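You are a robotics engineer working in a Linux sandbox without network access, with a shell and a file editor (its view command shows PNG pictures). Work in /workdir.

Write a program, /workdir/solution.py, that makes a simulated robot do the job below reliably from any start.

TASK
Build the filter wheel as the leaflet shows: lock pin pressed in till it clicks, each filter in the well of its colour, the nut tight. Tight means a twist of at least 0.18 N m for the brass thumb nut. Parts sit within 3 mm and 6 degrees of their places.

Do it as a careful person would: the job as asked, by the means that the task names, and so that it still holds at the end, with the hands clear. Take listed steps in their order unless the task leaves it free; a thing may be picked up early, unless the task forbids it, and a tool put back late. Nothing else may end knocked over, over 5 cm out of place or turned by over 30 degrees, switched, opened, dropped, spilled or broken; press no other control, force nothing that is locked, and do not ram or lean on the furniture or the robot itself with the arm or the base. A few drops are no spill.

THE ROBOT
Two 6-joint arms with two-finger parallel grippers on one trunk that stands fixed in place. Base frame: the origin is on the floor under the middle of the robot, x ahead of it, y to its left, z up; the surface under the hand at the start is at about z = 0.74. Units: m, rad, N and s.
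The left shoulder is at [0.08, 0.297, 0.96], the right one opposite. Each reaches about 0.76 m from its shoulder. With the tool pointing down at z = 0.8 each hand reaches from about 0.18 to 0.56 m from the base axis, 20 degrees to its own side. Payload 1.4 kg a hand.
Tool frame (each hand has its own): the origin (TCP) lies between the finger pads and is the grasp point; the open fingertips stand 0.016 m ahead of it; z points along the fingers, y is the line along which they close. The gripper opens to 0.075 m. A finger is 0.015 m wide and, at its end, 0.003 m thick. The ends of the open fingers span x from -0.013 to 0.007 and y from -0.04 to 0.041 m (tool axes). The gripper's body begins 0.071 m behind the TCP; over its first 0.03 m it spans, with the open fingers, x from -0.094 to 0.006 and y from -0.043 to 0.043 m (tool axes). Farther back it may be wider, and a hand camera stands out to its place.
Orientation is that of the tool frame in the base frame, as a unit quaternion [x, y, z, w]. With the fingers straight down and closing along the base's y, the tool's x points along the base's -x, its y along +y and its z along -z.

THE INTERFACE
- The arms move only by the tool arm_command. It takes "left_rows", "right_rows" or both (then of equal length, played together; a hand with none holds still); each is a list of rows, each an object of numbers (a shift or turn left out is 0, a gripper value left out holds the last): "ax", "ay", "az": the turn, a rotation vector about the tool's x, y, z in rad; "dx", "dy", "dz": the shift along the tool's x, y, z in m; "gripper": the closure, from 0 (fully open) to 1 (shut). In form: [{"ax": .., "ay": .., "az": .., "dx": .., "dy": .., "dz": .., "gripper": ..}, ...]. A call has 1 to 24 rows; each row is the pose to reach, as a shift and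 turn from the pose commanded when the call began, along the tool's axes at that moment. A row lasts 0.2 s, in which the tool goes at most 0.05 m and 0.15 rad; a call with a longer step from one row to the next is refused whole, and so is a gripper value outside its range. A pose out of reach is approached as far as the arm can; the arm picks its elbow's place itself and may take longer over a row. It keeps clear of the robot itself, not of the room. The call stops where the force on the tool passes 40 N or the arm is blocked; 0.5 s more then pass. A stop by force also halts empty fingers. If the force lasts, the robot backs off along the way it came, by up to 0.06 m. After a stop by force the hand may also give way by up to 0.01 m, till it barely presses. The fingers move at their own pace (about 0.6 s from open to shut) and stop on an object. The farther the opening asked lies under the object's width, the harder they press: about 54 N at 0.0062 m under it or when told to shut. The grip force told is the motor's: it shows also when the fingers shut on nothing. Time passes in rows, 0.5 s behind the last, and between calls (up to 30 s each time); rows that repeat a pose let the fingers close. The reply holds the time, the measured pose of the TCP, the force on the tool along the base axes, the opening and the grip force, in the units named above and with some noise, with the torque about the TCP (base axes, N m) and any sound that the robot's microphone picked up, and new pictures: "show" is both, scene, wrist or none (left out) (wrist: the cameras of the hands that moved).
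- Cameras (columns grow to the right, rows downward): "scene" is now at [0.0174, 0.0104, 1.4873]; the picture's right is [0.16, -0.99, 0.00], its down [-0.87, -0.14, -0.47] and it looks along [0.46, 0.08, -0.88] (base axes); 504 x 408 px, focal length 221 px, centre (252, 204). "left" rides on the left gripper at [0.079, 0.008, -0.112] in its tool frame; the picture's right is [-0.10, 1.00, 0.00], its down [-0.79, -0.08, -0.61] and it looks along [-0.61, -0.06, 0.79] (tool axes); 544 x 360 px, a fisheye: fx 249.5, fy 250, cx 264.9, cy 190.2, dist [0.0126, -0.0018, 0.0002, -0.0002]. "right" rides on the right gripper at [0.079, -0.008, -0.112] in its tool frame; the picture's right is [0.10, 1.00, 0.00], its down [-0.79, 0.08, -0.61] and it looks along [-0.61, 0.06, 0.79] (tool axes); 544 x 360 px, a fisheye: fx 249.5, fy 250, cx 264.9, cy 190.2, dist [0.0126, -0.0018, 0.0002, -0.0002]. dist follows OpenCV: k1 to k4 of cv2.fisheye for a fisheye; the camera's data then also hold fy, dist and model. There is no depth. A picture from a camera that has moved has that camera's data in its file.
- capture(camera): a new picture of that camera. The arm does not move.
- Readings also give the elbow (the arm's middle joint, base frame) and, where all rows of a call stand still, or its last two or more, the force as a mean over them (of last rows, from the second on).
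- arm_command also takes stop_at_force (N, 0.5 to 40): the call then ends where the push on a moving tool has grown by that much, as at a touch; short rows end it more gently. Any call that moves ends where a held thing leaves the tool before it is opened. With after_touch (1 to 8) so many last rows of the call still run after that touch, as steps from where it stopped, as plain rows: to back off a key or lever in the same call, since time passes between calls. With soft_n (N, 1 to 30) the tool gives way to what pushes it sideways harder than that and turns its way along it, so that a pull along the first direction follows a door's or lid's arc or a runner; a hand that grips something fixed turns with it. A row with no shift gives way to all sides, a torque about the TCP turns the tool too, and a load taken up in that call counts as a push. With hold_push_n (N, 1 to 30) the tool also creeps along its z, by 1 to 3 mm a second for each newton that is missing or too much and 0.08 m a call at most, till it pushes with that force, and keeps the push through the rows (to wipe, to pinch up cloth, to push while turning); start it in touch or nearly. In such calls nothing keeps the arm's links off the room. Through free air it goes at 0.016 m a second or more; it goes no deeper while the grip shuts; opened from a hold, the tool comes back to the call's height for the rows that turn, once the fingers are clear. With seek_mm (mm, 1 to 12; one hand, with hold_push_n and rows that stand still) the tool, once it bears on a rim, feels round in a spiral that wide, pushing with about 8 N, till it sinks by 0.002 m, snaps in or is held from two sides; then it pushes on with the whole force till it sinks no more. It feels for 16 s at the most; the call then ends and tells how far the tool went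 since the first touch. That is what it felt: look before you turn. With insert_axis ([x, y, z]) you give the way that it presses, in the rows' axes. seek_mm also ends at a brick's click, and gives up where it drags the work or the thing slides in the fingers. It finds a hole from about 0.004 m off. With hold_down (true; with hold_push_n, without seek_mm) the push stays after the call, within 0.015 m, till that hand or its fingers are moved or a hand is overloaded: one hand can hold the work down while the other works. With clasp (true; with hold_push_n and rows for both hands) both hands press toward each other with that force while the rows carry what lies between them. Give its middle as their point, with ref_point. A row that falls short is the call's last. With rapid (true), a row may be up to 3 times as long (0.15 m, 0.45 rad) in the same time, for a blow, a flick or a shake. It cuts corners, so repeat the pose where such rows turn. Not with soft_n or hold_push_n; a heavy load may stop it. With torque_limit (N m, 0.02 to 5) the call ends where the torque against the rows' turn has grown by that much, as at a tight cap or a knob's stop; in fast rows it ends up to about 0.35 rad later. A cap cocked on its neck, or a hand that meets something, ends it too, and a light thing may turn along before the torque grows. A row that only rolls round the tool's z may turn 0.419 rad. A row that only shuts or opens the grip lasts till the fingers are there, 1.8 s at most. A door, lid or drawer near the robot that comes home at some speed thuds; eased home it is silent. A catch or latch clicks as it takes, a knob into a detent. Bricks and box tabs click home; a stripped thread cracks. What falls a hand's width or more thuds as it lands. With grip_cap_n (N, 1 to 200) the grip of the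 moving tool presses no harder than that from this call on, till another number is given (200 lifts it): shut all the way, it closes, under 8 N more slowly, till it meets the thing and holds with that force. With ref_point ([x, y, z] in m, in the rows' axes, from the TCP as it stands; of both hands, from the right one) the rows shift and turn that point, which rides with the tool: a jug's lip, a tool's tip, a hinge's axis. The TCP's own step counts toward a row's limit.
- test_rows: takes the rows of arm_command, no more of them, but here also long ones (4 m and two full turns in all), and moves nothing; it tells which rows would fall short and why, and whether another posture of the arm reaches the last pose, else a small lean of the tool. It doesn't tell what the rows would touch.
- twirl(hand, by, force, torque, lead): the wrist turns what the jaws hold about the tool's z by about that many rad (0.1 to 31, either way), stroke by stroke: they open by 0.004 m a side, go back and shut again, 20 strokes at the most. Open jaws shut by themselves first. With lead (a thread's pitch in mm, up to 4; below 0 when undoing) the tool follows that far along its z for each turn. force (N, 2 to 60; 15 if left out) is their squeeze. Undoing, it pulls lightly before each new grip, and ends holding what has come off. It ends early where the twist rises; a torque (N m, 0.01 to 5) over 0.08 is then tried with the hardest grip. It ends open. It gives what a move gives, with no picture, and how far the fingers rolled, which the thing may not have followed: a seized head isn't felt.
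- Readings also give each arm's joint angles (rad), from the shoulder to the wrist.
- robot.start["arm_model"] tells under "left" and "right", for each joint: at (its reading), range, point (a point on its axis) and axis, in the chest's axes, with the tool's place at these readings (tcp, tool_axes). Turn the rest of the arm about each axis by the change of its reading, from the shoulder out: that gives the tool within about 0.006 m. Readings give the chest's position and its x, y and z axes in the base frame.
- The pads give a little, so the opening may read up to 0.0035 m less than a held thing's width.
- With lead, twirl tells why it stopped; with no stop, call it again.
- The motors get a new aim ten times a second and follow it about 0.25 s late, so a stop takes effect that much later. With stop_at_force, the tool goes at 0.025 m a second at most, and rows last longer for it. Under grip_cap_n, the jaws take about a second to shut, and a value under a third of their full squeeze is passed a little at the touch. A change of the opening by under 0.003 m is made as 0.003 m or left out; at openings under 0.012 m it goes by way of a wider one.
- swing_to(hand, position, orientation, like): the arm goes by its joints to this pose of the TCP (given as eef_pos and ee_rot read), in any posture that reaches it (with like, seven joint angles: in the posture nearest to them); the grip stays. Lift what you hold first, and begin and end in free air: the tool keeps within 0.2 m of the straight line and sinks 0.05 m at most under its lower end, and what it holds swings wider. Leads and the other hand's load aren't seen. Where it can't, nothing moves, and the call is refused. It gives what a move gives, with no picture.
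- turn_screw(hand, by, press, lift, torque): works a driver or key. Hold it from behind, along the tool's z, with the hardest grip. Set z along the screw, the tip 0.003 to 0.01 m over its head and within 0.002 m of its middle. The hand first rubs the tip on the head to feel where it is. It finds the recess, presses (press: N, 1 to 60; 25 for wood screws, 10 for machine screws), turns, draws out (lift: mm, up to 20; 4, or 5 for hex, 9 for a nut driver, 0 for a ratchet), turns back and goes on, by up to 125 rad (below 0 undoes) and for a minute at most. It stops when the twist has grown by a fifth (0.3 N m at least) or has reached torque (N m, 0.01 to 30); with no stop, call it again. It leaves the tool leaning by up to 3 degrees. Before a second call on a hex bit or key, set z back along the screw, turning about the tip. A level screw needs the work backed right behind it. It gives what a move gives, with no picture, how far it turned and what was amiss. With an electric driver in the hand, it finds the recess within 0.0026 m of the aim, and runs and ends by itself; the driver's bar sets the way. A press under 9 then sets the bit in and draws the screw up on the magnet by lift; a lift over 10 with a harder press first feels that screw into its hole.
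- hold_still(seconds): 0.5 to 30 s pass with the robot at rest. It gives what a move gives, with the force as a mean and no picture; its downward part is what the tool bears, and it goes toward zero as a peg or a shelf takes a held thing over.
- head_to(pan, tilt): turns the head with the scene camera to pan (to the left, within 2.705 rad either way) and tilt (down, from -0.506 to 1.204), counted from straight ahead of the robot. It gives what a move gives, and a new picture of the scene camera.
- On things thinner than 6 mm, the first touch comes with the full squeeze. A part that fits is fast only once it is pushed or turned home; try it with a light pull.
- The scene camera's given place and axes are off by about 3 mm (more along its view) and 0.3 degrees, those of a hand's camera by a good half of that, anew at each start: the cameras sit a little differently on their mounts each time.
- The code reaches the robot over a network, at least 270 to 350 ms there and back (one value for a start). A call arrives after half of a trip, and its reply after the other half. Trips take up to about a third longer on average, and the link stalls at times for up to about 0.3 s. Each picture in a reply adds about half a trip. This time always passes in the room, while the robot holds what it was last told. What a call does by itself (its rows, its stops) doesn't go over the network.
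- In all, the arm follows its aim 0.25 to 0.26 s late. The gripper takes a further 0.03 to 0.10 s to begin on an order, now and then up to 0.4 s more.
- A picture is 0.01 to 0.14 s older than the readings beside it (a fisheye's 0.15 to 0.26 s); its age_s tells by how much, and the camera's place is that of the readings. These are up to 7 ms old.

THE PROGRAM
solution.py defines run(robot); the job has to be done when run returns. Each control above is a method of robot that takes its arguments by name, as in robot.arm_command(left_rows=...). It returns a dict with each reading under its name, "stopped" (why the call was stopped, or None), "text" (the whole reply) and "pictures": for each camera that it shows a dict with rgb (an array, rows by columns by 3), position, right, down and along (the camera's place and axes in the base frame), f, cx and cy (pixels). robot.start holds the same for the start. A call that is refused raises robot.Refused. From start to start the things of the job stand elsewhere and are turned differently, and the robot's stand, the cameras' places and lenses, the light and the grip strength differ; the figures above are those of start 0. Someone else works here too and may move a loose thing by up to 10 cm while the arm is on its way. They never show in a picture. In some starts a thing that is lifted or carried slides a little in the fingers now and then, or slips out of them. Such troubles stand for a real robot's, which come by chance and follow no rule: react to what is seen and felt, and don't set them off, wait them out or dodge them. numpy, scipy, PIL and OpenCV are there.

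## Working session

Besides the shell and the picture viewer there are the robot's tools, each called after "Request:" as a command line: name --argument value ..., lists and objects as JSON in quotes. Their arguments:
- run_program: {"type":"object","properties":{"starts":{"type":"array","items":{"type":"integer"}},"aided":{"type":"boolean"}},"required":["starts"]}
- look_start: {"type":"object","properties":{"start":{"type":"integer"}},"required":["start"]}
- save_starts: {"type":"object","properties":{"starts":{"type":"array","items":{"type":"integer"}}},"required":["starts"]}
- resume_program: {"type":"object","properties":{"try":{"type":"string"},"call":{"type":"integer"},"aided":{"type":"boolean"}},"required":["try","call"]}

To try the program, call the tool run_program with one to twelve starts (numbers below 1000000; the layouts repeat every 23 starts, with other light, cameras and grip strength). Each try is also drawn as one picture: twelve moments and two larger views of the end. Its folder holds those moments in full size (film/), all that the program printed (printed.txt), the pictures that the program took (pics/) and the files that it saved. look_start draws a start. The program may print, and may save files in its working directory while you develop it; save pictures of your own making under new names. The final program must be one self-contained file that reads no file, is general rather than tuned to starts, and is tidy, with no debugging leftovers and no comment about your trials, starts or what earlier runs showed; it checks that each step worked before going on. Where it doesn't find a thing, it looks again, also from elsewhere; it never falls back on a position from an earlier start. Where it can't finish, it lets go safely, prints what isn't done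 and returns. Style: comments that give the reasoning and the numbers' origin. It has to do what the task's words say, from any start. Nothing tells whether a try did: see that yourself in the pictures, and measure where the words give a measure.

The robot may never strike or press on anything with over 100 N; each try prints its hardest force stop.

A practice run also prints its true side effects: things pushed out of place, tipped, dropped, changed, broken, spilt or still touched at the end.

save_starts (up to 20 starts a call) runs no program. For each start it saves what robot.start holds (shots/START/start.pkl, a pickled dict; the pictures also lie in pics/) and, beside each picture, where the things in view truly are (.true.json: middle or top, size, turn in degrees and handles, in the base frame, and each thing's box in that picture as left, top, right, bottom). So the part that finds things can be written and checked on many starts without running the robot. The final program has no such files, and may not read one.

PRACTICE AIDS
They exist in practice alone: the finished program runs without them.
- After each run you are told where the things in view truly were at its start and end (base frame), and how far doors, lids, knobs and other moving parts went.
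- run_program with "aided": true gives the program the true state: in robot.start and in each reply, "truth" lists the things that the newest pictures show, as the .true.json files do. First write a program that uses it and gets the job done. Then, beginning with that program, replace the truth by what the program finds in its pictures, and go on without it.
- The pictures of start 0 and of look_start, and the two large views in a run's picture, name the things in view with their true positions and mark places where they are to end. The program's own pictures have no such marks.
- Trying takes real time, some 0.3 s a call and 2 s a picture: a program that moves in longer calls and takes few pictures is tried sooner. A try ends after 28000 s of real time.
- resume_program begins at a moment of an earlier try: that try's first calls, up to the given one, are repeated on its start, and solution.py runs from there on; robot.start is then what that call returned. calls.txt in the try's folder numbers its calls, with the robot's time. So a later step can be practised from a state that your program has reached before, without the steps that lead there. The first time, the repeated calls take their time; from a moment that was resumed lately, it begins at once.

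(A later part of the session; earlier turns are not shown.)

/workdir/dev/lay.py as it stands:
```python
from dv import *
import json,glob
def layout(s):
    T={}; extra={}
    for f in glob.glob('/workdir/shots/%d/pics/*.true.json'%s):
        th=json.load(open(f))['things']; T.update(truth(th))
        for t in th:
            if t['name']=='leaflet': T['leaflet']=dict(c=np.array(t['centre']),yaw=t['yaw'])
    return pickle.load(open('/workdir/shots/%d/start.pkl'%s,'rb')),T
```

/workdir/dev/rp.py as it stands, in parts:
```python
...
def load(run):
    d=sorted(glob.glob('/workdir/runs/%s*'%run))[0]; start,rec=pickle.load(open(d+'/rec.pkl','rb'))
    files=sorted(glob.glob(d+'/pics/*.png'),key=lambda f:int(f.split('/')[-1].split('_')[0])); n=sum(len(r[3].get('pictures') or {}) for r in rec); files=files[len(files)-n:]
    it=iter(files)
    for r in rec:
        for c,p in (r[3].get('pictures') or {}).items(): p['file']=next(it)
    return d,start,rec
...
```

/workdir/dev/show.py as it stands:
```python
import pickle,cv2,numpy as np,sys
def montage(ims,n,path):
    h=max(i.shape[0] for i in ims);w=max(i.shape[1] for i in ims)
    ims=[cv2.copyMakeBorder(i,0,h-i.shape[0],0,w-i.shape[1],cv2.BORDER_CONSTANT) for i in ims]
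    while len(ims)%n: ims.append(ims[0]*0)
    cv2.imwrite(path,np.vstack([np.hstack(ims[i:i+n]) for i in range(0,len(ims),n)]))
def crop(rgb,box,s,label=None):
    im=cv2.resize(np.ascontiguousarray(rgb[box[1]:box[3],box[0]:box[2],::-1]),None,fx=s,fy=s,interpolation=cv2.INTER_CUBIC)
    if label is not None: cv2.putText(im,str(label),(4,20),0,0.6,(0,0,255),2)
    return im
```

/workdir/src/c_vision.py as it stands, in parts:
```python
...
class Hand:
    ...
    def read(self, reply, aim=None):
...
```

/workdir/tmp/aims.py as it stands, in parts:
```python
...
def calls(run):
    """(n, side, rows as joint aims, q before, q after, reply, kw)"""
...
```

```bash
cd /workdir && sed -n 290,540p src/f_job.py; cat dev/dj.py; cat dev/stub.py; cat build.sh
```

```text
            else:
                raise Trouble(f'the {part.name} stays on a rim')
        if part.name == 'pin':
            # The turret turns along with the pin, so the socket can only be missed along that arc.
            for dodge in np.outer((0, 0, 1.5, -1.5, 3, -3, 0), self.lamp.pose()[1][:, 1] * MM):
                self.lower(arm.easing(*over(12 * MM, dodge)), *over(6 * MM, dodge))
                self.push(SET_PUSH)
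                if self.offset(part)[2] < SET_HEIGHT:
                    return
            raise Trouble('the pin misses the socket')
        if gates[-1] > 6 * MM:
            self.lower(arm.line(*over(2 * MM), stride=0.008), *over(0))

    def leave(self, up=0.0):
        """Let go of a part on the lamp, and see that it stays there."""
        part = self.release()
        self.fix(part, up)
        self.arm.rise(0.045, look=True)
        if not self.seated(part):
            raise Lost(part)
        self.fix(part, up)

    def slide(self, part, way):
        """Draw a part over the table with a fingertip on its top."""
        arm, R, shift = way
        tip = R @ lowest(hull(0), R)
        self.use(arm).travel(crown(part) - tip + 0.05 * EZ, R, opening=0.06, look=True)
        self.confirm(part)
        arm.send(arm.line(crown(part) - tip + 0.025 * EZ, R), look=True)
        self.confirm(part)
        arm.stay(opening=0)
        p = crown(part) - tip
        self.lower(arm.easing(p + 3 * MM * EZ, R), p, R, force=4)
        part.known = False
        arm.send(arm.paced([arm.pushing(q, -4 * EZ) for q in arm.straight((p, R), (p + shift, R))], 0.006))
        part.p, part.known = part.p + (arm.hand.pose()[0] - p) * [1, 1, 0], True
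        self.world.belief.loosen(part.slot, part.loose)
        arm.rise(0.04)
        arm.stay(opening=0.06, look=True)

    def bring(self, part):
        """Take a part one leg of its way to its seat."""
        is_pin = part.name == 'pin'
        if is_pin and part.pose()[1][2, 2] < 0.5 and self.peer(part.point(part.middle), 0.2):
            self.confirm(part)
            self.world.face_pin(self.arm.view)
        planner, seat = Planner(self.arms, part), self.seat(part, SET_PUSH * is_pin)
        leg = planner.route(seat)
        if leg is None:
            way = planner.slide(seat)
            if way is None:
                raise Trouble(f'the {part.name} is out of reach')
            self.slide(part, way)
            return
        self.grip(part, leg)
        self.lift()
        if leg.end is seat:
            self.insert(part, leg.end_yaw)
            self.leave(self.offset(part)[2] * is_pin)
        else:
            self.set_down(leg.end, leg.end_yaw)

    # ------------------------------------------------------------ working on a seated part

    def lock_pin(self):
        """Take the pin anew, from as straight above as can be: a leaning hand is too soft for the
        push. Push harder and harder, till it clicks."""
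        pin = self.parts['pin']
        rest = self.seat(pin, 35)._replace(middle=pin.point(waist('pin')))
        leg = Planner(self.arms, pin).leg([rest], [rest], upright=3)
        if leg is None:
            raise Trouble('no hand can press the pin')
        self.grip(pin, leg)
        for force in range(19, 50, 5):
            # It only gets past the catch by clicking, should that have gone unheard.
            if self.push(force) or self.offset(pin)[2] < 1.2 * MM:
                self.leave()
                return
        self.leave(self.offset(pin)[2])
        raise Trouble('the pin does not click')

    def turner(self, part):
        """Hover over a part on the spindle. Gives the range of yaw in which the hand can turn it,
        and the hand's pose as a function of the yaw and the part's height over its seat."""
        arm, hold, low, high = Planner(self.arms, part).sweep(self.seat(part))
        self.use(arm)
        return low, high, lambda yaw, up: tool_pose(hold, self.seat(part).middle + up * EZ, EZ, yaw)

    def arc(self, stand, up, first, last, stride):
        yaws = np.linspace(first, last, 2 + int(abs(last - first) / 0.1))[1:]
        return self.arm.paced([self.arm.joints(*stand(yaw, up)) for yaw in yaws], stride)

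    def align_turret(self):
        """Turn the turret by its hub till the tab's hole is over the socket: 0.4 degrees is 0.6 mm."""
        turret = self.parts['turret']

        def miss():
            return -heading(self.lamp.pose()[1].T @ turret.pose()[1][:, 0])

        for _ in range(8):
            if abs(miss()) < 0.4 * DEG:
                return
            low, high, stand = self.turner(turret)
            arm, turn = self.arm, np.clip(miss(), low - high + 0.1, high - low - 0.1)
            yaw, last = (low + high - turn) / 2, abs(turn - miss()) < 1e-6
            arm.travel(*stand(yaw, 0.03), opening=GRIPS['turret'].width + 2 * PLAY, look=True)
            self.confirm(self.lamp)
            self.clamp(turret, lambda: stand(yaw, 0))
            for _ in range(4):
                arm.send(self.arc(stand, 0, yaw, yaw + turn, 0.025), look=True)
                yaw, turn = yaw + turn, miss()
                if not last or abs(turn) < 0.2 * DEG or abs(turn) > 0.1:
                    break
            self.fix(self.release())
            arm.rise(0.04, look=True)
        raise Trouble('the tab does not come over the socket')

    def tighten_nut(self):
        """Run the nut down, stroke by stroke, and tighten it.

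        The wrist's friction reads as up to 0.1 N m, so a reading of 0.28 proves the 0.18 asked for.
        The aim is a reading of 0.36; at about 0.5 the pads would slip on the knurl."""
        nut = self.parts['nut']
        low, high, stand = self.turner(nut)
        arm, turned, middle = self.arm, 0.0, (low + high) / 2
        arm.travel(*stand(high, 0.03), opening=GRIPS['nut'].width + 2 * PLAY, look=True)
        self.confirm(self.lamp)

        def twist():
            return arm.reply[arm.side + '_ft_torque'][2]

        # The thread has a pitch of 1 mm, so 5.5 turns are expected.
        while turned < 9 * 2 * np.pi:
            up = self.offset(nut)[2]
            self.clamp(nut, lambda: stand(high, up))
            stride = 0.02 if up < 1.5 * MM - THREAD else 0.04
            arm.send(self.arc(stand, up, high, low + 0.3 * (high - low > 1), stride), torque_limit=0.2)
            yaw, most = middle + wrap(heading(arm.hand.pose()[1][:, 1]) - np.pi / 2 - middle), twist()
            for _ in range(8 if most > 0.13 or arm.reply['stopped'] else 0):
                if most > 0.36 or yaw < low:
                    break
                arm.send(self.arc(stand, up, yaw, yaw - 4 * DEG, 0.02))
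                yaw, most = yaw - 4 * DEG, max(most, twist())
            turned += high - yaw
            self.release()
            self.fix(nut, max(up - (high - yaw) / (2 * np.pi) * MM, -THREAD))
            if most > 0.28:
                arm.rise(0.045, look=True)
                return
            arm.send(self.arc(stand, up, yaw, high, 0.04))
        raise Trouble('the nut does not get tight')

    # ------------------------------------------------------------ the whole

    def advance(self, part):
        """Do the next thing that this part needs."""
        for needed in (self.lamp, part):
            if not needed.known:
                self.locate(needed)
        if not self.placed(part):
            if part.name == 'pin':
                self.align_turret()
            self.bring(part)
            return
        if part.name == 'pin':
            self.lock_pin()
        if part.name == 'nut':
            self.tighten_nut()
        self.done.add(part.name)

    def look_over(self, parts):
        for aside in (0, 0.7, -0.7):
            if parts and self.peer(self.lamp.point(60 * MM * EZ), 0.24, aside):
                self.confirm(self.lamp)
                parts = [part for part in parts if not self.seated(part)]
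        if parts:
            raise Lost(parts[0])

    def withdraw(self):
        """Slacken the arm, and take the hand up from whatever it touches."""
        arm = self.arm
        arm.send(arm.paced([arm.hand.q], 0.02))
        if arm.held:
            self.lift()
        elif not arm.parked:
            if arm.reply[arm.side + '_finger_force'] > 3:
                arm.stay(opening=arm.hand.opening + 2 * PLAY)
            arm.rise(0.04)

    def recover(self, trouble):
        """After a mishap: get the hand free and empty, and find what has gone astray."""
        lost = trouble.part if isinstance(trouble, Lost) else None
        self.withdraw()
        if lost is self.lamp:
            self.locate(lost)
        if self.arm.held:
            self.put_away()
        if lost and lost is not self.lamp:
            self.locate(lost)
        self.refresh()

    def build(self):
        self.world.survey(self.overview())
        for stage in STAGES:
            self.complete([self.parts[name] for name in stage])
        self.use(None)

    def complete(self, parts):
        """Work on the first part that is not done, till all are; a part gets up to 16 steps."""
        trouble, steps = None, Counter()
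        while True:
            part = next((part for part in parts if part.name not in self.done), None)
            steps[part] += 1
            if steps[part] > 16:
                raise Trouble(str(trouble or 'it takes too many steps'))
            try:
                if trouble:
                    self.recover(trouble)
                    trouble = None
                elif part:
                    self.advance(part)
                else:
                    return self.look_over(parts)
            except (Trouble, self.robot.Refused) as error:
                trouble = error
                print('Setback:', error)

    def give_up(self):
        """Leave with the hands empty and clear, as far as that can be done."""
        def unload():
            if self.arm.held:
                self.put_away()

        for step in (self.withdraw, unload, lambda: self.use(None)):
            try:
                step()
            except (Trouble, self.robot.Refused) as error:
                print('Setback:', error)


def run(robot):
    job = Job(robot)
    try:
        job.build()
        print('The filter wheel is built.')
    except (Trouble, robot.Refused) as error:
        job.give_up()
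        print(f'Stopped: {error}. Not done:', ', '.join(name for name in SEATS if name not in job.done))
"""Dev harness: runs the Job with logging against the truth."""
from dv import *
import core,traceback,os
class Rec(Log):
    def __getattr__(s,name):
        fn=Log.__getattr__(s,name)
        def call(**kw):
            r=fn(**kw)
            s.rec.append((s.n,name,kw,{k:({c:{a:b for a,b in p.items() if a!='rgb'} for c,p in v.items()} if k=='pictures' and v else v) for k,v in r.items()}))
            return r
        return call
R=None
def err(part):
    t=R.now.get(part.name)
    return '-' if t is None else '%s'%((centre(part)-t['c'])*1e3).round(1)
def rel(job,part):
    T=R.T; n=part.name
    if n not in R.now or 'lamp' not in T: return '-'
    return '%s t%d'%((rot(-T['lamp']['yaw']*DEG*EZ)@(T[n]['c']-T['lamp']['c']*[1,1,0]-TABLE*EZ-MID[n]*MM*EZ)*1e3-SEATS[n][0]*1e3).round(1),T[n]['tilt'])
def tilt(part): return np.arccos(np.clip(part.pose()[1][2,2],-1,1))/DEG
def lean(arm): z=arm.hand.pose()[1]; return np.arcsin(z[:,2]@np.cross(z[:,1],EZ))/DEG
class DJob(Job):
    def tell(s,tag,part): R.say('  %s #%d bel %s t%.0f true %s agr %.2f lamp %.2f'%(tag,R.n,(s.offset(part)*1e3).round(1),tilt(part),rel(s,part),s.arm.seen.get(part.name,-1),s.arm.seen.get('lamp',-1)))
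    def advance(s,part):
        if not (part.known and s.lamp.known and s.placed(part)) or part.name in('pin','nut'):
            s.save(); R.say('STEP',part.name,'#%d'%R.n,'err',((centre(part)-R.T[part.name]['c'])*1e3).round(0) if part.known and part.name in R.T else part.known)
        return Job.advance(s,part)
    def confirm(s,part):
        if s.arm.seen.get(part.name,1)<.7: R.say('  confirm #%d'%R.n,part.name,'%.2f'%s.arm.seen.get(part.name,-1),err(part))
        Job.confirm(s,part)
    def grip(s,part,leg):
        R.say(' grip',leg.arm.side,'merit %.1f'%leg.merit,'tilt %.0f>%.0f'%(leg.start.tilt/DEG,leg.end.tilt/DEG),'to',leg.end.middle); Job.grip(s,part,leg)
        R.say('  held #%d lean %.0f open %.1f agr %.2f err %s tilt %.0f true %s'%(R.n,lean(s.arm),s.arm.hand.opening*1e3,s.arm.seen.get(part.name,-1),err(part),tilt(part),R.T.get(part.name,{}).get('tilt')))
    def lower(s,*a,**k):
        if s.arm.held: s.tell('above',s.arm.held)
        Job.lower(s,*a,**k)
        if s.arm.held: s.tell('lower',s.arm.held)
    def seated(s,part): ok=Job.seated(s,part); s.tell('seated %s %s %.2f'%(part.name,ok,s.world.shows(s.arm.view,part)),part); return ok
    def locate(s,part): R.say(' LOCATE',part.name,R.T.get(part.name)); Job.locate(s,part); R.say(' located',err(part),'tilt %.0f'%tilt(part),R.T.get(part.name))
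    def inspect(s,part,find): R.say('  inspect #%d %.2f'%(R.n,find.score),find.place*1e3,'tilt %.0f'%(find.tilt/DEG)); return Job.inspect(s,part,find)
    def slide(s,part,way): R.say(' SLIDE',way[0].side,way[2],R.T.get(part.name)); Job.slide(s,part,way); R.say('  slid',err(part),R.T.get(part.name))
    def recover(s,t): R.say('RECOVER #%d'%R.n,t); s.save(t); Job.recover(s,t)
    def align_turret(s):
        n=R.n; Job.align_turret(s); R.say(' aligned #%d-%d true'%(n,R.n),R.T['turret']['yaw']-R.T['lamp']['yaw'] if 'turret' in R.T else '')
    def release(s):
        a=s.arm
        if a.held.name=='nut': R.say('  nut #%d twist %.2f z %.1f true %s'%(R.n,a.reply[a.side+'_ft_torque'][2],a.held.pose()[0][2]*1e3-740,R.T.get('nut',{}).get('z')))
        return Job.release(s)
    def push(s,f): ok=Job.push(s,f); s.tell('push %d %s'%(f,ok),s.arm.held); return ok
    def save(s,t=None):
        s.pending=None if t is None else (str(t),t.part.name if isinstance(t,Lost) else None)
        s.hook(None); pickle.dump((s,R.T),open('ck%d.pkl'%R.n,'wb')); s.hook(R)
    def hook(s,r):
        s.robot=r
        for a in s.arms: a.robot=r
    def resume(s):
        if s.pending: s.recover(Lost(s.parts[s.pending[1]]) if s.pending[1] else Trouble(s.pending[0]))
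        for stage in STAGES:
            if not s.done>=set(stage): s.complete([s.parts[n] for n in stage])
        s.use(None)
def go(robot,ck=None,body=None):
    global R
    import shutil; shutil.copy(core.__file__,"core_used.py"); R=Rec(robot); t0=time.time(); core.print=lambda *a: R.say('>>',*a); res='ok'
    if ck:
        job,T=pickle.load(open(ck,'rb')); R.T={**T,**R.T}; R.now={}; R.n=int(ck.split('ck')[-1][:-4]); job.hook(R)
    else: R.now={}; job=DJob(R)
    try:
        if body: body(job,R)
        elif ck: job.resume()
        else: job.build()
    except Trouble as e: res='TROUBLE %s'%e; job.give_up()
    except Exception: res='EXC'; R.say(traceback.format_exc())
    R.head_to(pan=.15,tilt=1.0)
    pickle.dump((robot.start,R.rec),open('rec.pkl','wb'))
    R.say('END',res,'done',len(job.done),'calls',R.n,'real %.0f'%(time.time()-t0),'|',*['%s %s'%(n[:3],rel(job,job.parts[n])) for n in SEATS if n in R.now])
    print(res,len(job.done))
import sys; sys.path.insert(0,'/workdir/dev')
from dj import *
def run(robot): go(robot)
#!/bin/bash
# concatenates the sources into dev/core.py
cd /workdir && cat src/[a-z]_*.py > dev/core.py
```

```bash
cd /workdir && cat L; ./L 032_start3 -a | grep -n -A6 -i "slide" | cut -c1-220 | head -60; ./L 032_start14 -a | grep -n -A4 -i "slide" | cut -c1-220 | head -70; cat tmp/t5.py
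```

```text
#!/bin/bash
# prints a run's log without plain calls; -a keeps them; -s short
f=$(ls -d /workdir/runs/$1* | head -1)/log.txt
if [ "$2" = -a ]; then cut -c1-220 $f
elif [ "$2" = -s ]; then grep -E '^(>>|END|Traceback|\w*Error| LOCATE| located| SLIDE)|seated \w+ False' $f | cut -c1-${3:-150}; grep -E '^  #[0-9]+ .*(STOP|heard|out of reach)' $f | sed -E 's/ F \[[^]]*\] open [0-9.]+ [0-9.]+//' | cut -c1-${3:-150}
else grep -v -E '^  #[0-9]+ ' $f | cut -c1-200; grep -E '^  #[0-9]+ .*(STOP|heard|out of reach)' $f | cut -c1-200; fi
622: SLIDE right [-0.04 -0.    0.  ] {'c': array([ 0.76, -0.16,  0.74]), 'yaw': -62.0, 'tilt': 0, 'z': [0.74, 0.75]}
623-  #420  left=5 t 1499.9 F [-3.9, 1.1, -1.1] open 0.0496 0.0  
624-  #421  left=24 t 1505.6 F [-1.2, -2.3, -1.8] open 0.0496 0.0  
625-  #422  left=2 t 1506.9 F [1.2, 0.8, 0.9] open 0.0496 0.2  
626-  #423  right=24 t 1512.7 F [-0.6, 0.3, 0.0] open 0.0605 0.0  
627-  #424  right=5 t 1514.6 F [-0.4, -1.3, 0.0] open 0.0605 0.0  
628-  #425  right=8 t 1517.0 F [0.8, -0.6, 0.5] open 0.0605 0.0  
--
639: SLIDE right [-0.04 -0.    0.  ] {'c': array([ 0.76, -0.16,  0.74]), 'yaw': -62.0, 'tilt': 0, 'z': [0.74, 0.75]}
640-  #433  right=8 t 1542.0 F [0.1, 0.4, -0.5] open 0.0598 0.0  
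641-  #434  right=6 t 1544.1 F [-3.2, 0.5, -0.1] open 0.0598 0.1  
642-  #435  right=8 t 1546.6 F [-0.5, 0.1, -0.2] open 0.0598 0.0  
643-  #436  right=6 t 1549.1 F [-2.4, -0.1, -0.2] open 0.0598 0.0  
644-  #437  right=4 t 1551.5 F [1.6, -1.2, 0.9] open 0.0 40.7  
645-  #438  right=24 t 1557.3 F [2.7, 1.8, 3.8] open 0.0 40.7  
--
701: SLIDE right [-0.04 -0.    0.  ] {'c': array([ 0.73, -0.16,  0.74]), 'yaw': -77.0, 'tilt': 0, 'z': [0.74, 0.75]}
702-  #474  right=24 t 1676.8 F [3.6, 0.3, 0.7] open 0.0598 0.0  
703-  #475  right=5 t 1678.7 F [0.9, -0.2, -0.2] open 0.0598 0.1  
704-  #476  right=8 t 1681.3 F [0.0, 0.4, 0.3] open 0.0598 0.0  
705-  #477  right=7 t 1683.8 F [-0.2, 0.3, 1.0] open 0.0598 0.0  
706-  #478  right=4 t 1686.1 F [0.3, 0.3, -0.8] open 0.0 46.4  
707-  #479  right=24 t 1691.9 F [-5.2, -1.8, 3.5] open 0.0 46.4  
336: SLIDE left [0.01 0.04 0.  ] {'c': array([ 0.67, -0.  ,  0.75]), 'yaw': -174.0, 'tilt': 0, 'z': [0.74, 0.756]}
337-  #240  left=5 t 808.0 F [-0.5, 0.8, -0.6] open 0.0418 0.0  
338-  #241  left=24 t 813.7 F [-7.2, 1.5, -0.7] open 0.0598 0.1  
339-  #242  left=8 t 816.1 F [-1.4, 0.1, 0.3] open 0.0598 0.1  
340-  #243  left=6 t 818.5 F [0.1, -0.5, -0.3] open 0.0598 0.1  
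--
349: SLIDE left [0.01 0.04 0.  ] {'c': array([0.67, 0.  , 0.75]), 'yaw': -176.0, 'tilt': 0, 'z': [0.74, 0.756]}
350-  #250  left=8 t 845.0 F [0.4, -0.4, 0.8] open 0.0598 0.1  
351-  #251  left=24 t 850.7 F [-3.3, 1.0, 0.7] open 0.0598 0.1  
352-  #252  left=6 t 852.7 F [1.1, -0.6, 0.1] open 0.0598 0.0  
353-  #253  left=8 t 855.2 F [-0.2, 0.8, 0.0] open 0.0598 0.2  
--
363: SLIDE left [0.01 0.04 0.  ] {'c': array([0.67, 0.  , 0.75]), 'yaw': -176.0, 'tilt': 0, 'z': [0.74, 0.756]}
364-  #261  left=7 t 883.6 F [0.4, -0.3, -1.4] open 0.0598 0.1  
365-  #262  left=6 t 885.7 F [-6.1, 3.1, -1.0] open 0.0598 0.1  
366-  #263  left=8 t 888.1 F [0.4, 0.0, 0.3] open 0.0598 0.0  
367-  #264  left=6 t 890.7 F [-0.5, -0.3, 0.4] open 0.0598 0.1  
--
376: SLIDE left [0.01 0.04 0.  ] {'c': array([0.67, 0.  , 0.75]), 'yaw': -176.0, 'tilt': 0, 'z': [0.74, 0.756]}
377-  #271  left=7 t 916.7 F [-3.4, 1.7, -0.9] open 0.0602 0.1  
378-  #272  left=5 t 918.6 F [-6.2, 4.2, -0.6] open 0.0602 0.1  
379-  #273  left=8 t 921.0 F [-0.2, -0.4, 1.2] open 0.0602 0.0  
380-  #274  left=6 t 923.8 F [0.9, -0.4, 0.5] open 0.0602 0.2  
--
389: SLIDE left [0.01 0.04 0.  ] {'c': array([0.67, 0.  , 0.75]), 'yaw': -176.0, 'tilt': 0, 'z': [0.74, 0.756]}
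390-  #281  left=7 t 950.4 F [0.0, 0.4, -0.3] open 0.0598 0.1  
391-  #282  left=5 t 952.4 F [-7.4, 3.2, -0.2] open 0.0598 0.0  
392-  #283  left=8 t 954.8 F [-0.8, 1.1, -0.1] open 0.0598 0.0  
393-  #284  left=6 t 957.4 F [-0.5, -0.3, 0.1] open 0.0598 0.0  
--
402: SLIDE left [0.01 0.04 0.  ] {'c': array([0.67, 0.  , 0.75]), 'yaw': -176.0, 'tilt': 0, 'z': [0.74, 0.756]}
403-  #291  left=7 t 984.0 F [0.3, -0.1, -1.0] open 0.0602 0.0  
404-  #292  left=5 t 985.8 F [-4.7, 2.0, 0.5] open 0.0602 0.0  
405-  #293  left=8 t 988.2 F [-2.0, -0.7, -0.4] open 0.0602 0.2  
406-  #294  left=7 t 991.1 F [0.9, -0.4, 1.0] open 0.0602 0.1  
--
415: SLIDE left [0.01 0.04 0.  ] {'c': array([0.67, 0.  , 0.75]), 'yaw': -176.0, 'tilt': 0, 'z': [0.74, 0.756]}
416-  #301  left=7 t 1017.5 F [-0.3, -0.1, 0.2] open 0.0598 0.1  
417-  #302  left=5 t 1019.4 F [0.4, 0.9, 0.1] open 0.0598 0.0  
418-  #303  left=8 t 1021.8 F [-0.6, 1.2, 0.2] open 0.0598 0.1  
419-  #304  left=7 t 1024.6 F [0.3, -0.6, 0.2] open 0.0598 0.1  
--
428: SLIDE left [0.01 0.04 0.  ] {'c': array([0.67, 0.  , 0.75]), 'yaw': -177.0, 'tilt': 0, 'z': [0.74, 0.756]}
429-  #311  left=7 t 1051.0 F [0.1, -0.1, -1.0] open 0.0595 0.0  
430-  #312  left=5 t 1052.9 F [-4.7, 2.7, 0.3] open 0.0595 0.1  
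431-  #313  left=8 t 1055.4 F [-0.5, 0.3, 0.3] open 0.0595 0.1  
432-  #314  left=6 t 1058.0 F [0.3, 0.1, 0.7] open 0.0595 0.2  
--
441: SLIDE left [0.01 0.04 0.  ] {'c': array([0.67, 0.  , 0.75]), 'yaw': -176.0, 'tilt': 0, 'z': [0.74, 0.756]}
442-  #321  left=7 t 1084.1 F [0.7, 0.9, -0.7] open 0.0602 0.0  
443-  #322  left=5 t 1086.0 F [-3.1, 0.6, -0.7] open 0.0602 0.0  
444-  #323  left=8 t 1088.4 F [0.6, 0.4, 1.1] open 0.0602 0.0  
445-  #324  left=6 t 1091.0 F [0.2, 0.4, -0.1] open 0.0602 0.1  
--
454: SLIDE left [0.01 0.04 0.  ] {'c': array([0.67, 0.  , 0.75]), 'yaw': -176.0, 'tilt': 0, 'z': [0.74, 0.756]}
455-  #331  left=7 t 1117.2 F [2.5, -0.9, -0.7] open 0.0605 0.0  
456-  #332  left=5 t 1119.2 F [4.6, -1.5, 0.1] open 0.0605 0.1  
457-  #333  left=8 t 1121.7 F [-0.2, 0.6, 0.3] open 0.0605 0.0  
458-  #334  left=7 t 1124.4 F [0.3, 0.6, 0.0] open 0.0605 0.1  
--
467: SLIDE right [ 0.01 -0.04  0.  ] {'c': array([ 0.67, -0.  ,  0.75]), 'yaw': -176.0, 'tilt': 0, 'z': [0.74, 0.756]}
468-  #341  left=7 t 1149.0 F [1.8, -0.9, 0.0] open 0.0598 0.1  
469-  #342  left=24 t 1154.7 F [1.9, 2.1, 0.5] open 0.0598 0.1  
470-  #343  left=6 t 1156.7 F [2.1, 2.3, 0.3] open 0.0598 0.1  
471-  #344  right=24 t 1162.6 F [-6.2, -1.2, -0.1] open 0.0595 0.0  
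--
483: SLIDE right [ 0.01 -0.07  0.  ] {'c': array([ 0.67, -0.03,  0.75]), 'yaw': -176.0, 'tilt': 0, 'z': [0.74, 0.756]}
484-  #354  right=6 t 1197.8 F [-4.8, -1.7, -0.4] open 0.0602 0.1  
485-  #355  right=11 t 1200.8 F [5.2, 2.5, 0.7] open 0.0602 0.1  
486-  #356  right=8 t 1203.3 F [-0.1, 0.1, 0.1] open 0.0602 0.0  
import sys; sys.path.insert(0,'/workdir/dev')
from lay import *
for s in map(int,sys.argv[1:]):
    st,T=layout(s); W=World(st); arms=[Arm(None,W,k) for k in('left','right')]
    lay_truth(W,{k:v for k,v in T.items() if k!='leaflet'})
    edge=min(v['c'][0] for v in T.values())-.01; W.lay(W.parts["floor"],np.array([edge,0,0]),0)
    out=[]; t0=time.time(); lamp=W.parts['lamp']
    for n in SEATS:
        part=W.parts[n]; txt=''
        if n not in T: out.append(n+':?'); part.put(lamp,SEATS[n][0],np.eye(3),np.zeros(6)); part.known=True; continue
        goal=Rest(lamp.point(SEATS[n][0]+waist(n)),0,YAWS,waist(n)[2]-GRIPS[n].clear,14*(n=='pin'))
        ln=lambda r,y: np.arcsin(tool_pose(leg.hold,r.middle,axis_of(y,r.tilt),y)[1][:,2]@polar(1,y))/DEG
        for k in range(4):
            leg=Planner(arms,part).route(goal)
            if leg is None:
                txt+='NONE'; sl=Planner(arms,part).slide(goal)
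                if sl is None: break
                txt+='[slide]'; part.p=part.p+sl[2]; continue
            txt+='%s%.0f%s%s'%(leg.arm.side[0],ln(leg.start,leg.start_yaw)+1e-3,'' if leg.start.tilt==leg.end.tilt else '/%.0f'%ln(leg.end,leg.end_yaw),'(%.1f)'%leg.merit if leg.merit<1.5 else '')
            if leg.end is goal: break
            txt+='>'; R=rot(leg.end_yaw*EZ)@rot(-leg.end.tilt*EY); part.put(None,leg.end.middle-R@waist(n),R,np.zeros(6))
        part.put(lamp,SEATS[n][0],np.eye(3),np.zeros(6))
        if n=='pin':
            g=goal._replace(push=35); leg=Planner(arms,part).leg([g],[g],3); txt+='+'+('NOPRESS' if leg is None else '%s%.0f'%(leg.arm.side[0],ln(g,leg.start_yaw)+1e-3))
        if n in('nut','turret'): a,h,lo,hi=Planner(arms,part).sweep(goal); txt+='~%s%.0f:%.0f'%(a.side[0],np.arccos(-h[1][2])/DEG,(hi-lo)/DEG)
        out.append(n[0]+':'+txt)
    print(s,'%.0fs'%(time.time()-t0),' '.join(out),flush=True)
```

```bash
cd /workdir && cat > tmp/sl.py <<'E'
import sys,re,pickle,numpy as np
from scipy.spatial.transform import Rotation
np.set_printoptions(precision=2,suppress=True,linewidth=160)
for run in sys.argv[1:]:
    st,rec=pickle.load(open(f'/workdir/runs/{run}/rec.pkl','rb')); rec={r[0]:r for r in rec}
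    L=open(f'/workdir/runs/{run}/log.txt').read().split('\n'); cur=None
    for i,l in enumerate(L):
        if l.startswith(' SLIDE'): cur=l; calls=[]
        elif cur and l.startswith('  #'): calls.append(int(l.split()[0][1:]))
        elif cur and l.startswith('  slid'):
            side=cur.split()[1]
            sh=[c for c in calls if rec[c][3][side+'_opening']<.003]
            c=sh[-2]; r=rec[c][3]; R=Rotation.from_quat(r[side+'_ee_rot']).as_matrix()
            print(run,c,cur[7:32],'up in tool',R[2],'lean %.0f'%np.degrees(np.arccos(-R[2,2])),'z',R[:,2],'F',r[side+'_ft_force'],'|',re.findall(r"array\(\[[^]]*\]",cur)[0][6:],re.findall(r"array\(\[[^]]*\]",l)[0][6:] if 'array' in l else l); cur=None
E
python tmp/sl.py 032_start3 032_start14
```

```text
032_start3 430 right [-0.04 -0.    0.  ] up in tool [ 0.02  0.75 -0.66] lean 49 z [ 0.74 -0.1  -0.66] F [3.7, -0.2, 1.6] | [ 0.76, -0.16,  0.74] [ 0.76, -0.16,  0.74]
032_start3 440 right [-0.04 -0.    0.  ] up in tool [ 0.02  0.7  -0.71] lean 45 z [ 0.7  -0.09 -0.71] F [1.4, -0.2, 3.2] | [ 0.76, -0.16,  0.74] [ 0.72, -0.16,  0.74]
032_start3 481 right [-0.04 -0.    0.  ] up in tool [ 0.02  0.64 -0.77] lean 40 z [ 0.63 -0.08 -0.77] F [2.5, 0.3, 2.8] | [ 0.73, -0.16,  0.74] [ 0.7 , -0.16,  0.74]
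032_start14 247 left [0.01 0.04 0.  ] {'c up in tool [ 0.02 -0.66 -0.75] lean 41 z [ 0.58 -0.31 -0.75] F [2.1, -2.0, 2.8] | [ 0.67, -0.  ,  0.75] [0.67, 0.  , 0.75]
032_start14 258 left [0.01 0.04 0.  ] {'c up in tool [-0.66  0.33 -0.68] lean 47 z [ 0.48 -0.55 -0.68] F [-2.5, -0.8, 1.5] | [0.67, 0.  , 0.75] [0.67, 0.  , 0.75]
032_start14 268 left [0.01 0.04 0.  ] {'c up in tool [-0.66  0.33 -0.68] lean 47 z [ 0.48 -0.55 -0.68] F [3.9, -2.6, 0.3] | [0.67, 0.  , 0.75] [0.67, 0.  , 0.75]
032_start14 278 left [0.01 0.04 0.  ] {'c up in tool [-0.65  0.33 -0.68] lean 47 z [ 0.48 -0.55 -0.68] F [3.3, -1.3, 1.2] | [0.67, 0.  , 0.75] [0.67, 0.  , 0.75]
032_start14 288 left [0.01 0.04 0.  ] {'c up in tool [-0.66  0.33 -0.68] lean 47 z [ 0.48 -0.55 -0.68] F [1.1, -1.7, 2.1] | [0.67, 0.  , 0.75] [0.67, 0.  , 0.75]
032_start14 298 left [0.01 0.04 0.  ] {'c up in tool [-0.66  0.33 -0.68] lean 47 z [ 0.48 -0.55 -0.68] F [0.2, -1.7, 1.7] | [0.67, 0.  , 0.75] [0.67, 0.  , 0.75]
032_start14 308 left [0.01 0.04 0.  ] {'c up in tool [-0.66  0.33 -0.68] lean 47 z [ 0.48 -0.55 -0.68] F [1.0, -1.6, 2.3] | [0.67, 0.  , 0.75] [0.67, 0.  , 0.75]
032_start14 318 left [0.01 0.04 0.  ] {'c up in tool [-0.66  0.33 -0.68] lean 47 z [ 0.48 -0.55 -0.68] F [2.3, -1.5, 2.3] | [0.67, 0.  , 0.75] [0.67, 0.  , 0.75]
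032_start14 328 left [0.01 0.04 0.  ] {'c up in tool [-0.65  0.33 -0.68] lean 47 z [ 0.48 -0.55 -0.68] F [3.3, -1.0, 2.4] | [0.67, 0.  , 0.75] [0.67, 0.  , 0.75]
032_start14 338 left [0.01 0.04 0.  ] {'c up in tool [-0.66  0.32 -0.68] lean 47 z [ 0.48 -0.56 -0.68] F [2.7, -3.9, 1.2] | [0.67, 0.  , 0.75] [ 0.67, -0.  ,  0.75]
032_start14 351 right [ 0.01 -0.04  0.  ] up in tool [-0.01  0.64 -0.77] lean 40 z [ 0.58  0.28 -0.77] F [-3.1, 1.6, 3.3] | [ 0.67, -0.  ,  0.75] [ 0.67, -0.03,  0.75]
032_start14 361 right [ 0.01 -0.07  0.  ] up in tool [-0.01  0.58 -0.82] lean 35 z [ 0.58  0.05 -0.82] F [-4.4, 0.6, 4.9] | [ 0.67, -0.03,  0.75] [ 0.68, -0.08,  0.75]
032_start14 420 right [ 0.01 -0.04  0.  ] up in tool [-0.01  0.43 -0.9 ] lean 25 z [ 0.43  0.02 -0.9 ] F [0.8, 2.4, 4.2] | [ 0.64, -0.06,  0.75] [ 0.64, -0.08,  0.75]
```

```bash
cd /workdir && cat dev/lay.py dev/dv.py | head -120; ls shots | head -40; ls runs | tail -12
```

```text
from dv import *
import json,glob
def layout(s):
    T={}; extra={}
    for f in glob.glob('/workdir/shots/%d/pics/*.true.json'%s):
        th=json.load(open(f))['things']; T.update(truth(th))
        for t in th:
            if t['name']=='leaflet': T['leaflet']=dict(c=np.array(t['centre']),yaw=t['yaw'])
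    return pickle.load(open('/workdir/shots/%d/start.pkl'%s,'rb')),T
import sys,pickle,time; sys.path.insert(0,'/workdir/dev')
from core import *
from show import montage
np.set_printoptions(linewidth=200,suppress=True,precision=2)
NAMES={'filter viewer lamp':'lamp','filter turret':'turret','brass collar':'collar','opal diffuser':'diffuser','lock pin':'pin','pin holder':'holder','keeper ring':'keeper','thick washer':'washer','brass thumb nut':'nut',**{c+' filter cell':c for c in TINTS}}
def truth(T):
    o={}
    for t in T:
        if t['name'] in NAMES:
            n=NAMES[t['name']]; c=np.array(t['centre'],float)
            if n=='turret': c=c-polar(.01,t['yaw']*DEG)
            if n=='lamp': c=c-polar(.002,t['yaw']*DEG)
            o[n]=dict(c=c,yaw=t['yaw'],tilt=t['tilt'],z=t['foot_top_z'])
    return o
MID=dict(lamp=52,turret=17,collar=7,diffuser=6,pin=17,holder=10,keeper=7,washer=5,nut=7.5,**{c:8 for c in TINTS})
def centre(b): return b.point(MID[b.name]*MM*EZ)
def overlay(W,view,rgb,s=2,label=None):
    im=cv2.resize(np.ascontiguousarray(rgb[...,::-1]),None,fx=s,fy=s,interpolation=cv2.INTER_CUBIC)
    for b,(o,miss,trust) in getattr(W,'last',{}).items():
        p,R=b.pose()
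        for u,m,t in zip(view.project(p+o[0]@R.T),miss,trust):
            c=(255,0,0) if t<.3 else (0,255,0) if abs(m)<.6 else (0,0,255)
            x,y=np.round((u+.5)*s-.5).astype(int); cv2.circle(im,(int(x),int(y)),1 if s>2 else 0,c,-1)
    if label: cv2.putText(im,str(label),(4,20),0,0.6,(0,0,255),2)
    return im
class Log:
    """Wraps the robot: logs every call, keeps the truth and the pictures."""
    def __init__(s,robot):
        s.r=robot; s.f=open('log.txt','a'); s.start=robot.start; s.Refused=robot.Refused; s.T=truth(robot.start.get('truth') or []); s.n=0; s.rec=[]
    def say(s,*a): print(*a,file=s.f,flush=True)
    def __getattr__(s,name):
        fn=getattr(s.r,name)
        def call(**kw):
            r=fn(**kw); s.n+=1
            if isinstance(r,dict):
                s.now=truth(r.get('truth') or []); s.T.update(s.now)
                txt=' | '.join(l for l in r['text'].split('\n') if l.strip() and 'joints allow' not in l and not l.startswith(('left_','right_','chest','head pan','t:','truth','pictures')))
                o={k:(len(v) if k.endswith('rows') else v) for k,v in kw.items()}
                side='left' if 'left_rows' in kw or kw.get('hand')=='left' else 'right'
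                o.pop('show',0); o.pop('insert_axis',0); o.pop('position',0); o.pop('orientation',0); o.pop('like',0); o.pop('hand',0)
                s.say('  #%d'%s.n,name.replace('arm_command',''),*['%s=%s'%(k.replace('_rows',''),v) for k,v in o.items()],'t',r.get('t'),'F',r.get(side+'_ft_force'),'open',r.get(side+'_opening'),r.get(side+'_finger_force'),'STOP %s'%r['stopped'] if r.get('stopped') else '',txt[:600])
            return r
        return call
def lay_truth(W,T):
    for n,b in W.parts.items():
        if n in T: W.lay(b,T[n]["c"]*[1,1,0]-(polar(.007,T[n]["yaw"]*DEG) if n=="pin" else 0),T[n]["yaw"]*DEG,90*DEG*(n=="pin"))
class X:
    """Experiment harness."""
    def __init__(s,robot):
        s.robot=Log(robot); s.say=s.robot.say; s.W=World(robot.start); s.arms=[Arm(s.robot,s.W,k) for k in('left','right')]; s.P=s.W.parts; s.lamp=s.P['lamp']
    def note(s,tag=''):
        a=s.arm; r=a.reply; s.robot.rec.append((tag,a.side,a.aim.copy(),a.hand.q.copy(),r.get(a.side+'_mean force') or r[a.side+'_ft_force'],r[a.side+'_ft_torque'])); pickle.dump(s.robot.rec,open('rec.pkl','wb'))
    def begin(s):
        for a in s.arms: a.park()
        v=s.W.head_view(s.robot.head_to(pan=.15,tilt=1.0)['pictures']['scene']); s.W.find_table_edge(v); lay_truth(s.W,s.robot.T); s.W.observe(v)
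    def err(s,n): return ((centre(s.P[n])-s.robot.T[n]['c'])*1e3).round(1)
    def rel(s,n,seat=np.zeros(3)):
        T=s.robot.T; return (rot(-T['lamp']['yaw']*DEG*EZ)@(T[n]['c']-T['lamp']['c']*[1,1,0]-TABLE*EZ-MID[n]*MM*EZ)*1e3-seat*1e3).round(1),T[n]['tilt'],round(wrap((T[n]['yaw']-T['lamp']['yaw'])*DEG)/DEG),'' if n in s.robot.now else 'old'
    def pick(s,name,seat,how=None):
        part=s.P[name]; w=GRIPS[name][0]*MM; say=s.say
        arm,lean,y0,y1=how or plan(s.arms,part,s.lamp.point(seat)); say('PICK',name,arm.side,lean/DEG,y0/DEG,y1/DEG)
        if getattr(s,'arm',arm) is not arm: s.arm.park()
        s.arm,s.lean,s.y1,s.part,s.seat,s.w=arm,lean,y1,part,seat,w
        def at(up):
            p,R=grip_pose(name,part.pose()[0],y0,lean); return p+up*EZ,R
        arm.travel(*at(.06),opening=w+2*PLAY,look=True); say('seen',{k:round(float(v),2) for k,v in arm.seen.items()},s.err(name))
        arm.move(*at(.025),look=True); say(s.err(name),(arm.hand.pose()[0]-at(.025)[0])*1e3)
        arm.send(arm.easing(*at(0))); say(s.err(name),(arm.hand.pose()[0]-at(0)[0])*1e3)
        arm.send([arm.aim]*4,opening=0,look=True); say('closed',s.err(name),(arm.hand.pose()[0]-at(0)[0])*1e3)
        part.attach(arm.hand,spreads(.5,.5,.5,.5)); part.loose=spreads(2,2,3,3)
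        arm.move(*at(.03),look=True); say('lifted',arm.seen.get(name),s.err(name),s.robot.T[name]['tilt'],part.pose()[1][:2,2]/DEG,'in hand',part.local()[0]*1e3)
    def to(s,up,side=np.zeros(3)):
        p,R=s.part.local(); R1=attitude(s.y1,s.lean); R1=rot(np.cross(R1@R[:,2],EZ))@R1
        return s.lamp.point(s.seat+side)+up*EZ-R1@p,R1
    def off(s): return ((s.part.pose()[0]-s.lamp.point(s.seat))@s.lamp.pose()[1]*1e3).round(1)
    def tell(s,tag): s.note(tag); s.say(tag,'bel',s.off(),'true',*s.rel(s.part.name,s.seat),'agr %.2f'%s.arm.seen.get(s.part.name,-1))
    def seek(s,mm=4,n=10,look=True):
        a=s.arm; r=a.send([a.aim]*1,look=look,seek_mm=mm,hold_push_n=n,insert_axis=(-EZ@a.hand.pose()[1]).tolist()); a.aim=a.hand.q.copy(); return r
    def insert(s,rim,hover=None):
        a=s.arm; a.travel(*s.to(hover or rim+.018),look=True); s.tell('hover')
        a.send(a.easing(*s.to(rim+.010)),look=True); s.tell('low')
        u=a.pushing(a.hand.q,EZ)-a.hand.q; lag=a.aim-a.hand.q; wt=u@lag/(u@u); s.say('weight %.2f'%wt,lag*1e3,(lag-wt*u)*1e3)
        for k in range(5):
            deep=max(rim-.008,0); rows=[q+wt*u for q in a.easing(*s.to(rim+.0005))]; q=a.joints(*s.to(deep)); end=a.pushing(q,(wt-2.5)*EZ)
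            a.send(rows+[rows[-1]+(end-rows[-1])*f for f in(.2,.4,.6,.8,1)],look=True); s.tell(' try %d'%k)
            if s.off()[2]<(rim-min(rim/2,.004))*1e3: break
            a.move(*s.to(rim+.012),stride=.01,look=True); s.tell(' up')
        if deep>0:
            a.send(a.paced(a.straight(a.hand.pose(),s.to(0))+[a.pushing(a.joints(*s.to(0)),-2.5*EZ)],.008),look=True); s.tell(' down')
        a.send([a.hand.q.copy()])
    def save(s):
        r=s.robot; s.robot=s.say=None
        for a in s.arms: a.robot=None
        pickle.dump((s,r.T),open('ck%d.pkl'%r.n,'wb')); s.hook(r)
    def hook(s,r):
        s.robot=r; s.say=r.say
        for a in s.arms: a.robot=r
    @staticmethod
    def load(robot,path):
        s,T=pickle.load(open(path,'rb')); r=Log(robot); r.T={**T,**r.T}; r.now={}; r.n=int(path.split('ck')[-1][:-4]); s.hook(r); return s
    def release(s,parent=None,play=.008):
        a=s.arm; s.part.attach(parent or s.lamp,spreads(.5,.5,.5,.5)); a.send([a.aim]*3,opening=s.w+play,look=True); s.tell('opened')
        p,R=a.hand.pose(); a.move(p+.06*EZ,R,look=True); s.tell('left')

def guarded(fn):
    def run(robot):
        import traceback
        try: fn(robot)
        except Exception: open('log.txt','a').write(traceback.format_exc()); print('EXC')
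    return run
0
1
10
11
12
13
14
15
16
17
18
19
2
20
21
22
3
4
5
6
7
8
9
030_start5
030_start9
031_start2
032_start10
032_start14
032_start2
032_start3
032_start5
032_start9
033_start14
033_start2
033_start3
```

```bash
cd /workdir && cat tmp/ds.py tmp/ev.py tmp/e3.py tmp/ed.py; ls -la tmp/ds; nproc; free -g
```

```text
"""Replays a run and keeps the world before each picture: tmp/ds/RUN.pkl"""
import sys; sys.path.insert(0,'/workdir/dev')
from rp import *
import copy
run=sys.argv[1]; out=[]
obs=World.observe
cur={}
take=Arm.take
def t(a,reply):
    p=(reply.get('pictures') or {}).get(a.side)
    cur['p']=p; cur['arm']=a
    try: take(a,reply)
    finally: cur['p']=None
def o(W,view):
    if cur.get('p') is None: return obs(W,view)
    W.last={}; W.tags={}; W.offers={}
    before=pickle.dumps(W); r=obs(W,view)
    a=cur['arm']
    out.append(dict(n=dj.R.n,side=a.side,held=a.held and a.held.name,W=before,x=W.belief.x.copy(),seen=r,pic={k:v for k,v in cur['p'].items() if k!='rgb'},T=dict(dj.R.T),now=list(dj.R.now)))
    return r
World.observe=o; Arm.take=t
os.makedirs('/workdir/tmp/ds',exist_ok=True)
t0=time.time()
try: replay(run,0,10000)
except Exception as e: print('exc',repr(e))
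pickle.dump(out,open('/workdir/tmp/ds/%s.pkl'%run,'wb')); print(run,len(out),dj.R.n,time.time()-t0)
import sys; sys.path.insert(0,'/workdir/dev')
from rp import *
def entries(run):
    for e in pickle.load(open('/workdir/tmp/ds/%s.pkl'%run,'rb')):
        yield e
def world(e):
    W=pickle.loads(e['W'])
    for n,b in W.parts.items(): b.solids=SHAPES[n]
    return W
def inlamp(W,e,n,ref='lamp'):
    return ((centre(W.parts[n])-centre(W.parts[ref]))-(e['T'][n]['c']-e['T'][ref]['c']))*1e3
if __name__=='__main__':
  np.set_printoptions(precision=1)
  name=sys.argv[1]
  for run in sys.argv[2:]:
    k=0
    for e in entries('032_start'+run):
        if e['seen'].get(name) is None: continue
        W=world(e); h=W.hands[e['side']]; b=W.parts[name]
        if np.linalg.norm(h.pose()[0]-b.pose()[0])>.075 or b.parent is W.parts['lamp']: continue
        k+=1
        if k>9: break
        e0=(centre(b)-e['T'][name]['c'])*1e3
        v=View({**e['pic'],'rgb':rgb(e['pic'])},h.camera); seen=W.observe(v); e1=(centre(b)-e['T'][name]['c'])*1e3
        sh=W.shows(v,b); ident=W.identify(v,b)
        W.belief.x=e['x']; e2=(centre(b)-e['T'][name]['c'])*1e3
        print(run,e['n'],'H' if e['held']==name else ' ','agr %.2f>%.2f'%(e['seen'][name],seen.get(name,-1)),'shows %.2f'%sh,'pre',e0,'old',e2,'new',e1)
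import sys; sys.path.insert(0,'/workdir/dev')
from rp import *
from lay import layout
# survey on the parked head pictures, and the turret search of start 2
import importlib
for f in sorted(glob.glob('/workdir/runs/02[679]_*/rec.pkl')):
    d,start,rec=load(f.split('/')[-2]); r=[x for x in rec if x[1]=='head_to'][0][3]; p=r['pictures']['scene']; p['rgb']=rgb(p)
    T=layout(int(d.split('start')[-1]))[1]; W=World(start); t0=time.time(); W.survey(W.head_view(p))
    print(d[-11:],'%.0fs'%(time.time()-t0),[(n,b.known and int(np.linalg.norm((centre(b)-T[n]['c'])[:2])*1e3)) for n,b in W.parts.items() if n in T and n!='leaflet' and (not b.known or np.linalg.norm((centre(b)-T[n]['c'])[:2])>.016)],'leaf',W.parts['leaflet'].known and (W.parts['leaflet'].pose()[0][:2]*1e3).round(),['%.2f'%x.score for x in W.offers['leaflet'][:1]],'min',min((round(float(o[0].score),2),n) for n,o in W.offers.items() if o and n!='leaflet'))
def sub(f,a,b):
    f='/workdir/src/'+f.replace('.py','')+'.py'; s=open(f).read(); assert s.count(a)==1,(f,s.count(a),a); open(f,'w').write(s.replace(a,b))
def cut(f,a,b,new):
    """replace from the start of a up to (not including) b"""
    f='/workdir/src/'+f.replace('.py','')+'.py'; s=open(f).read(); assert s.count(a)==1,(f,s.count(a),a); i=s.index(a); j=s.index(b,i+1) if b else len(s); open(f,'w').write(s[:i]+new+s[j:])
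total 368676
drwxr-xr-x 2 agent agent      4096 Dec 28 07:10 .
drwxr-xr-x 5 agent agent      4096 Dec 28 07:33 ..
-rw-r--r-- 1 agent agent  52365805 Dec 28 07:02 032_start10.pkl
-rw-r--r-- 1 agent agent  76945669 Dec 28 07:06 032_start14.pkl
-rw-r--r-- 1 agent agent  52929003 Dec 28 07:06 032_start2.pkl
-rw-r--r-- 1 agent agent 104418669 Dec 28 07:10 032_start3.pkl
-rw-r--r-- 1 agent agent  40795207 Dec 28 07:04 032_start5.pkl
-rw-r--r-- 1 agent agent  50047773 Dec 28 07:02 032_start9.pkl
2
               total        used        free      shared  buff/cache   available
Mem:               3           0           3           0           0           3
Swap:              0           0           0
```

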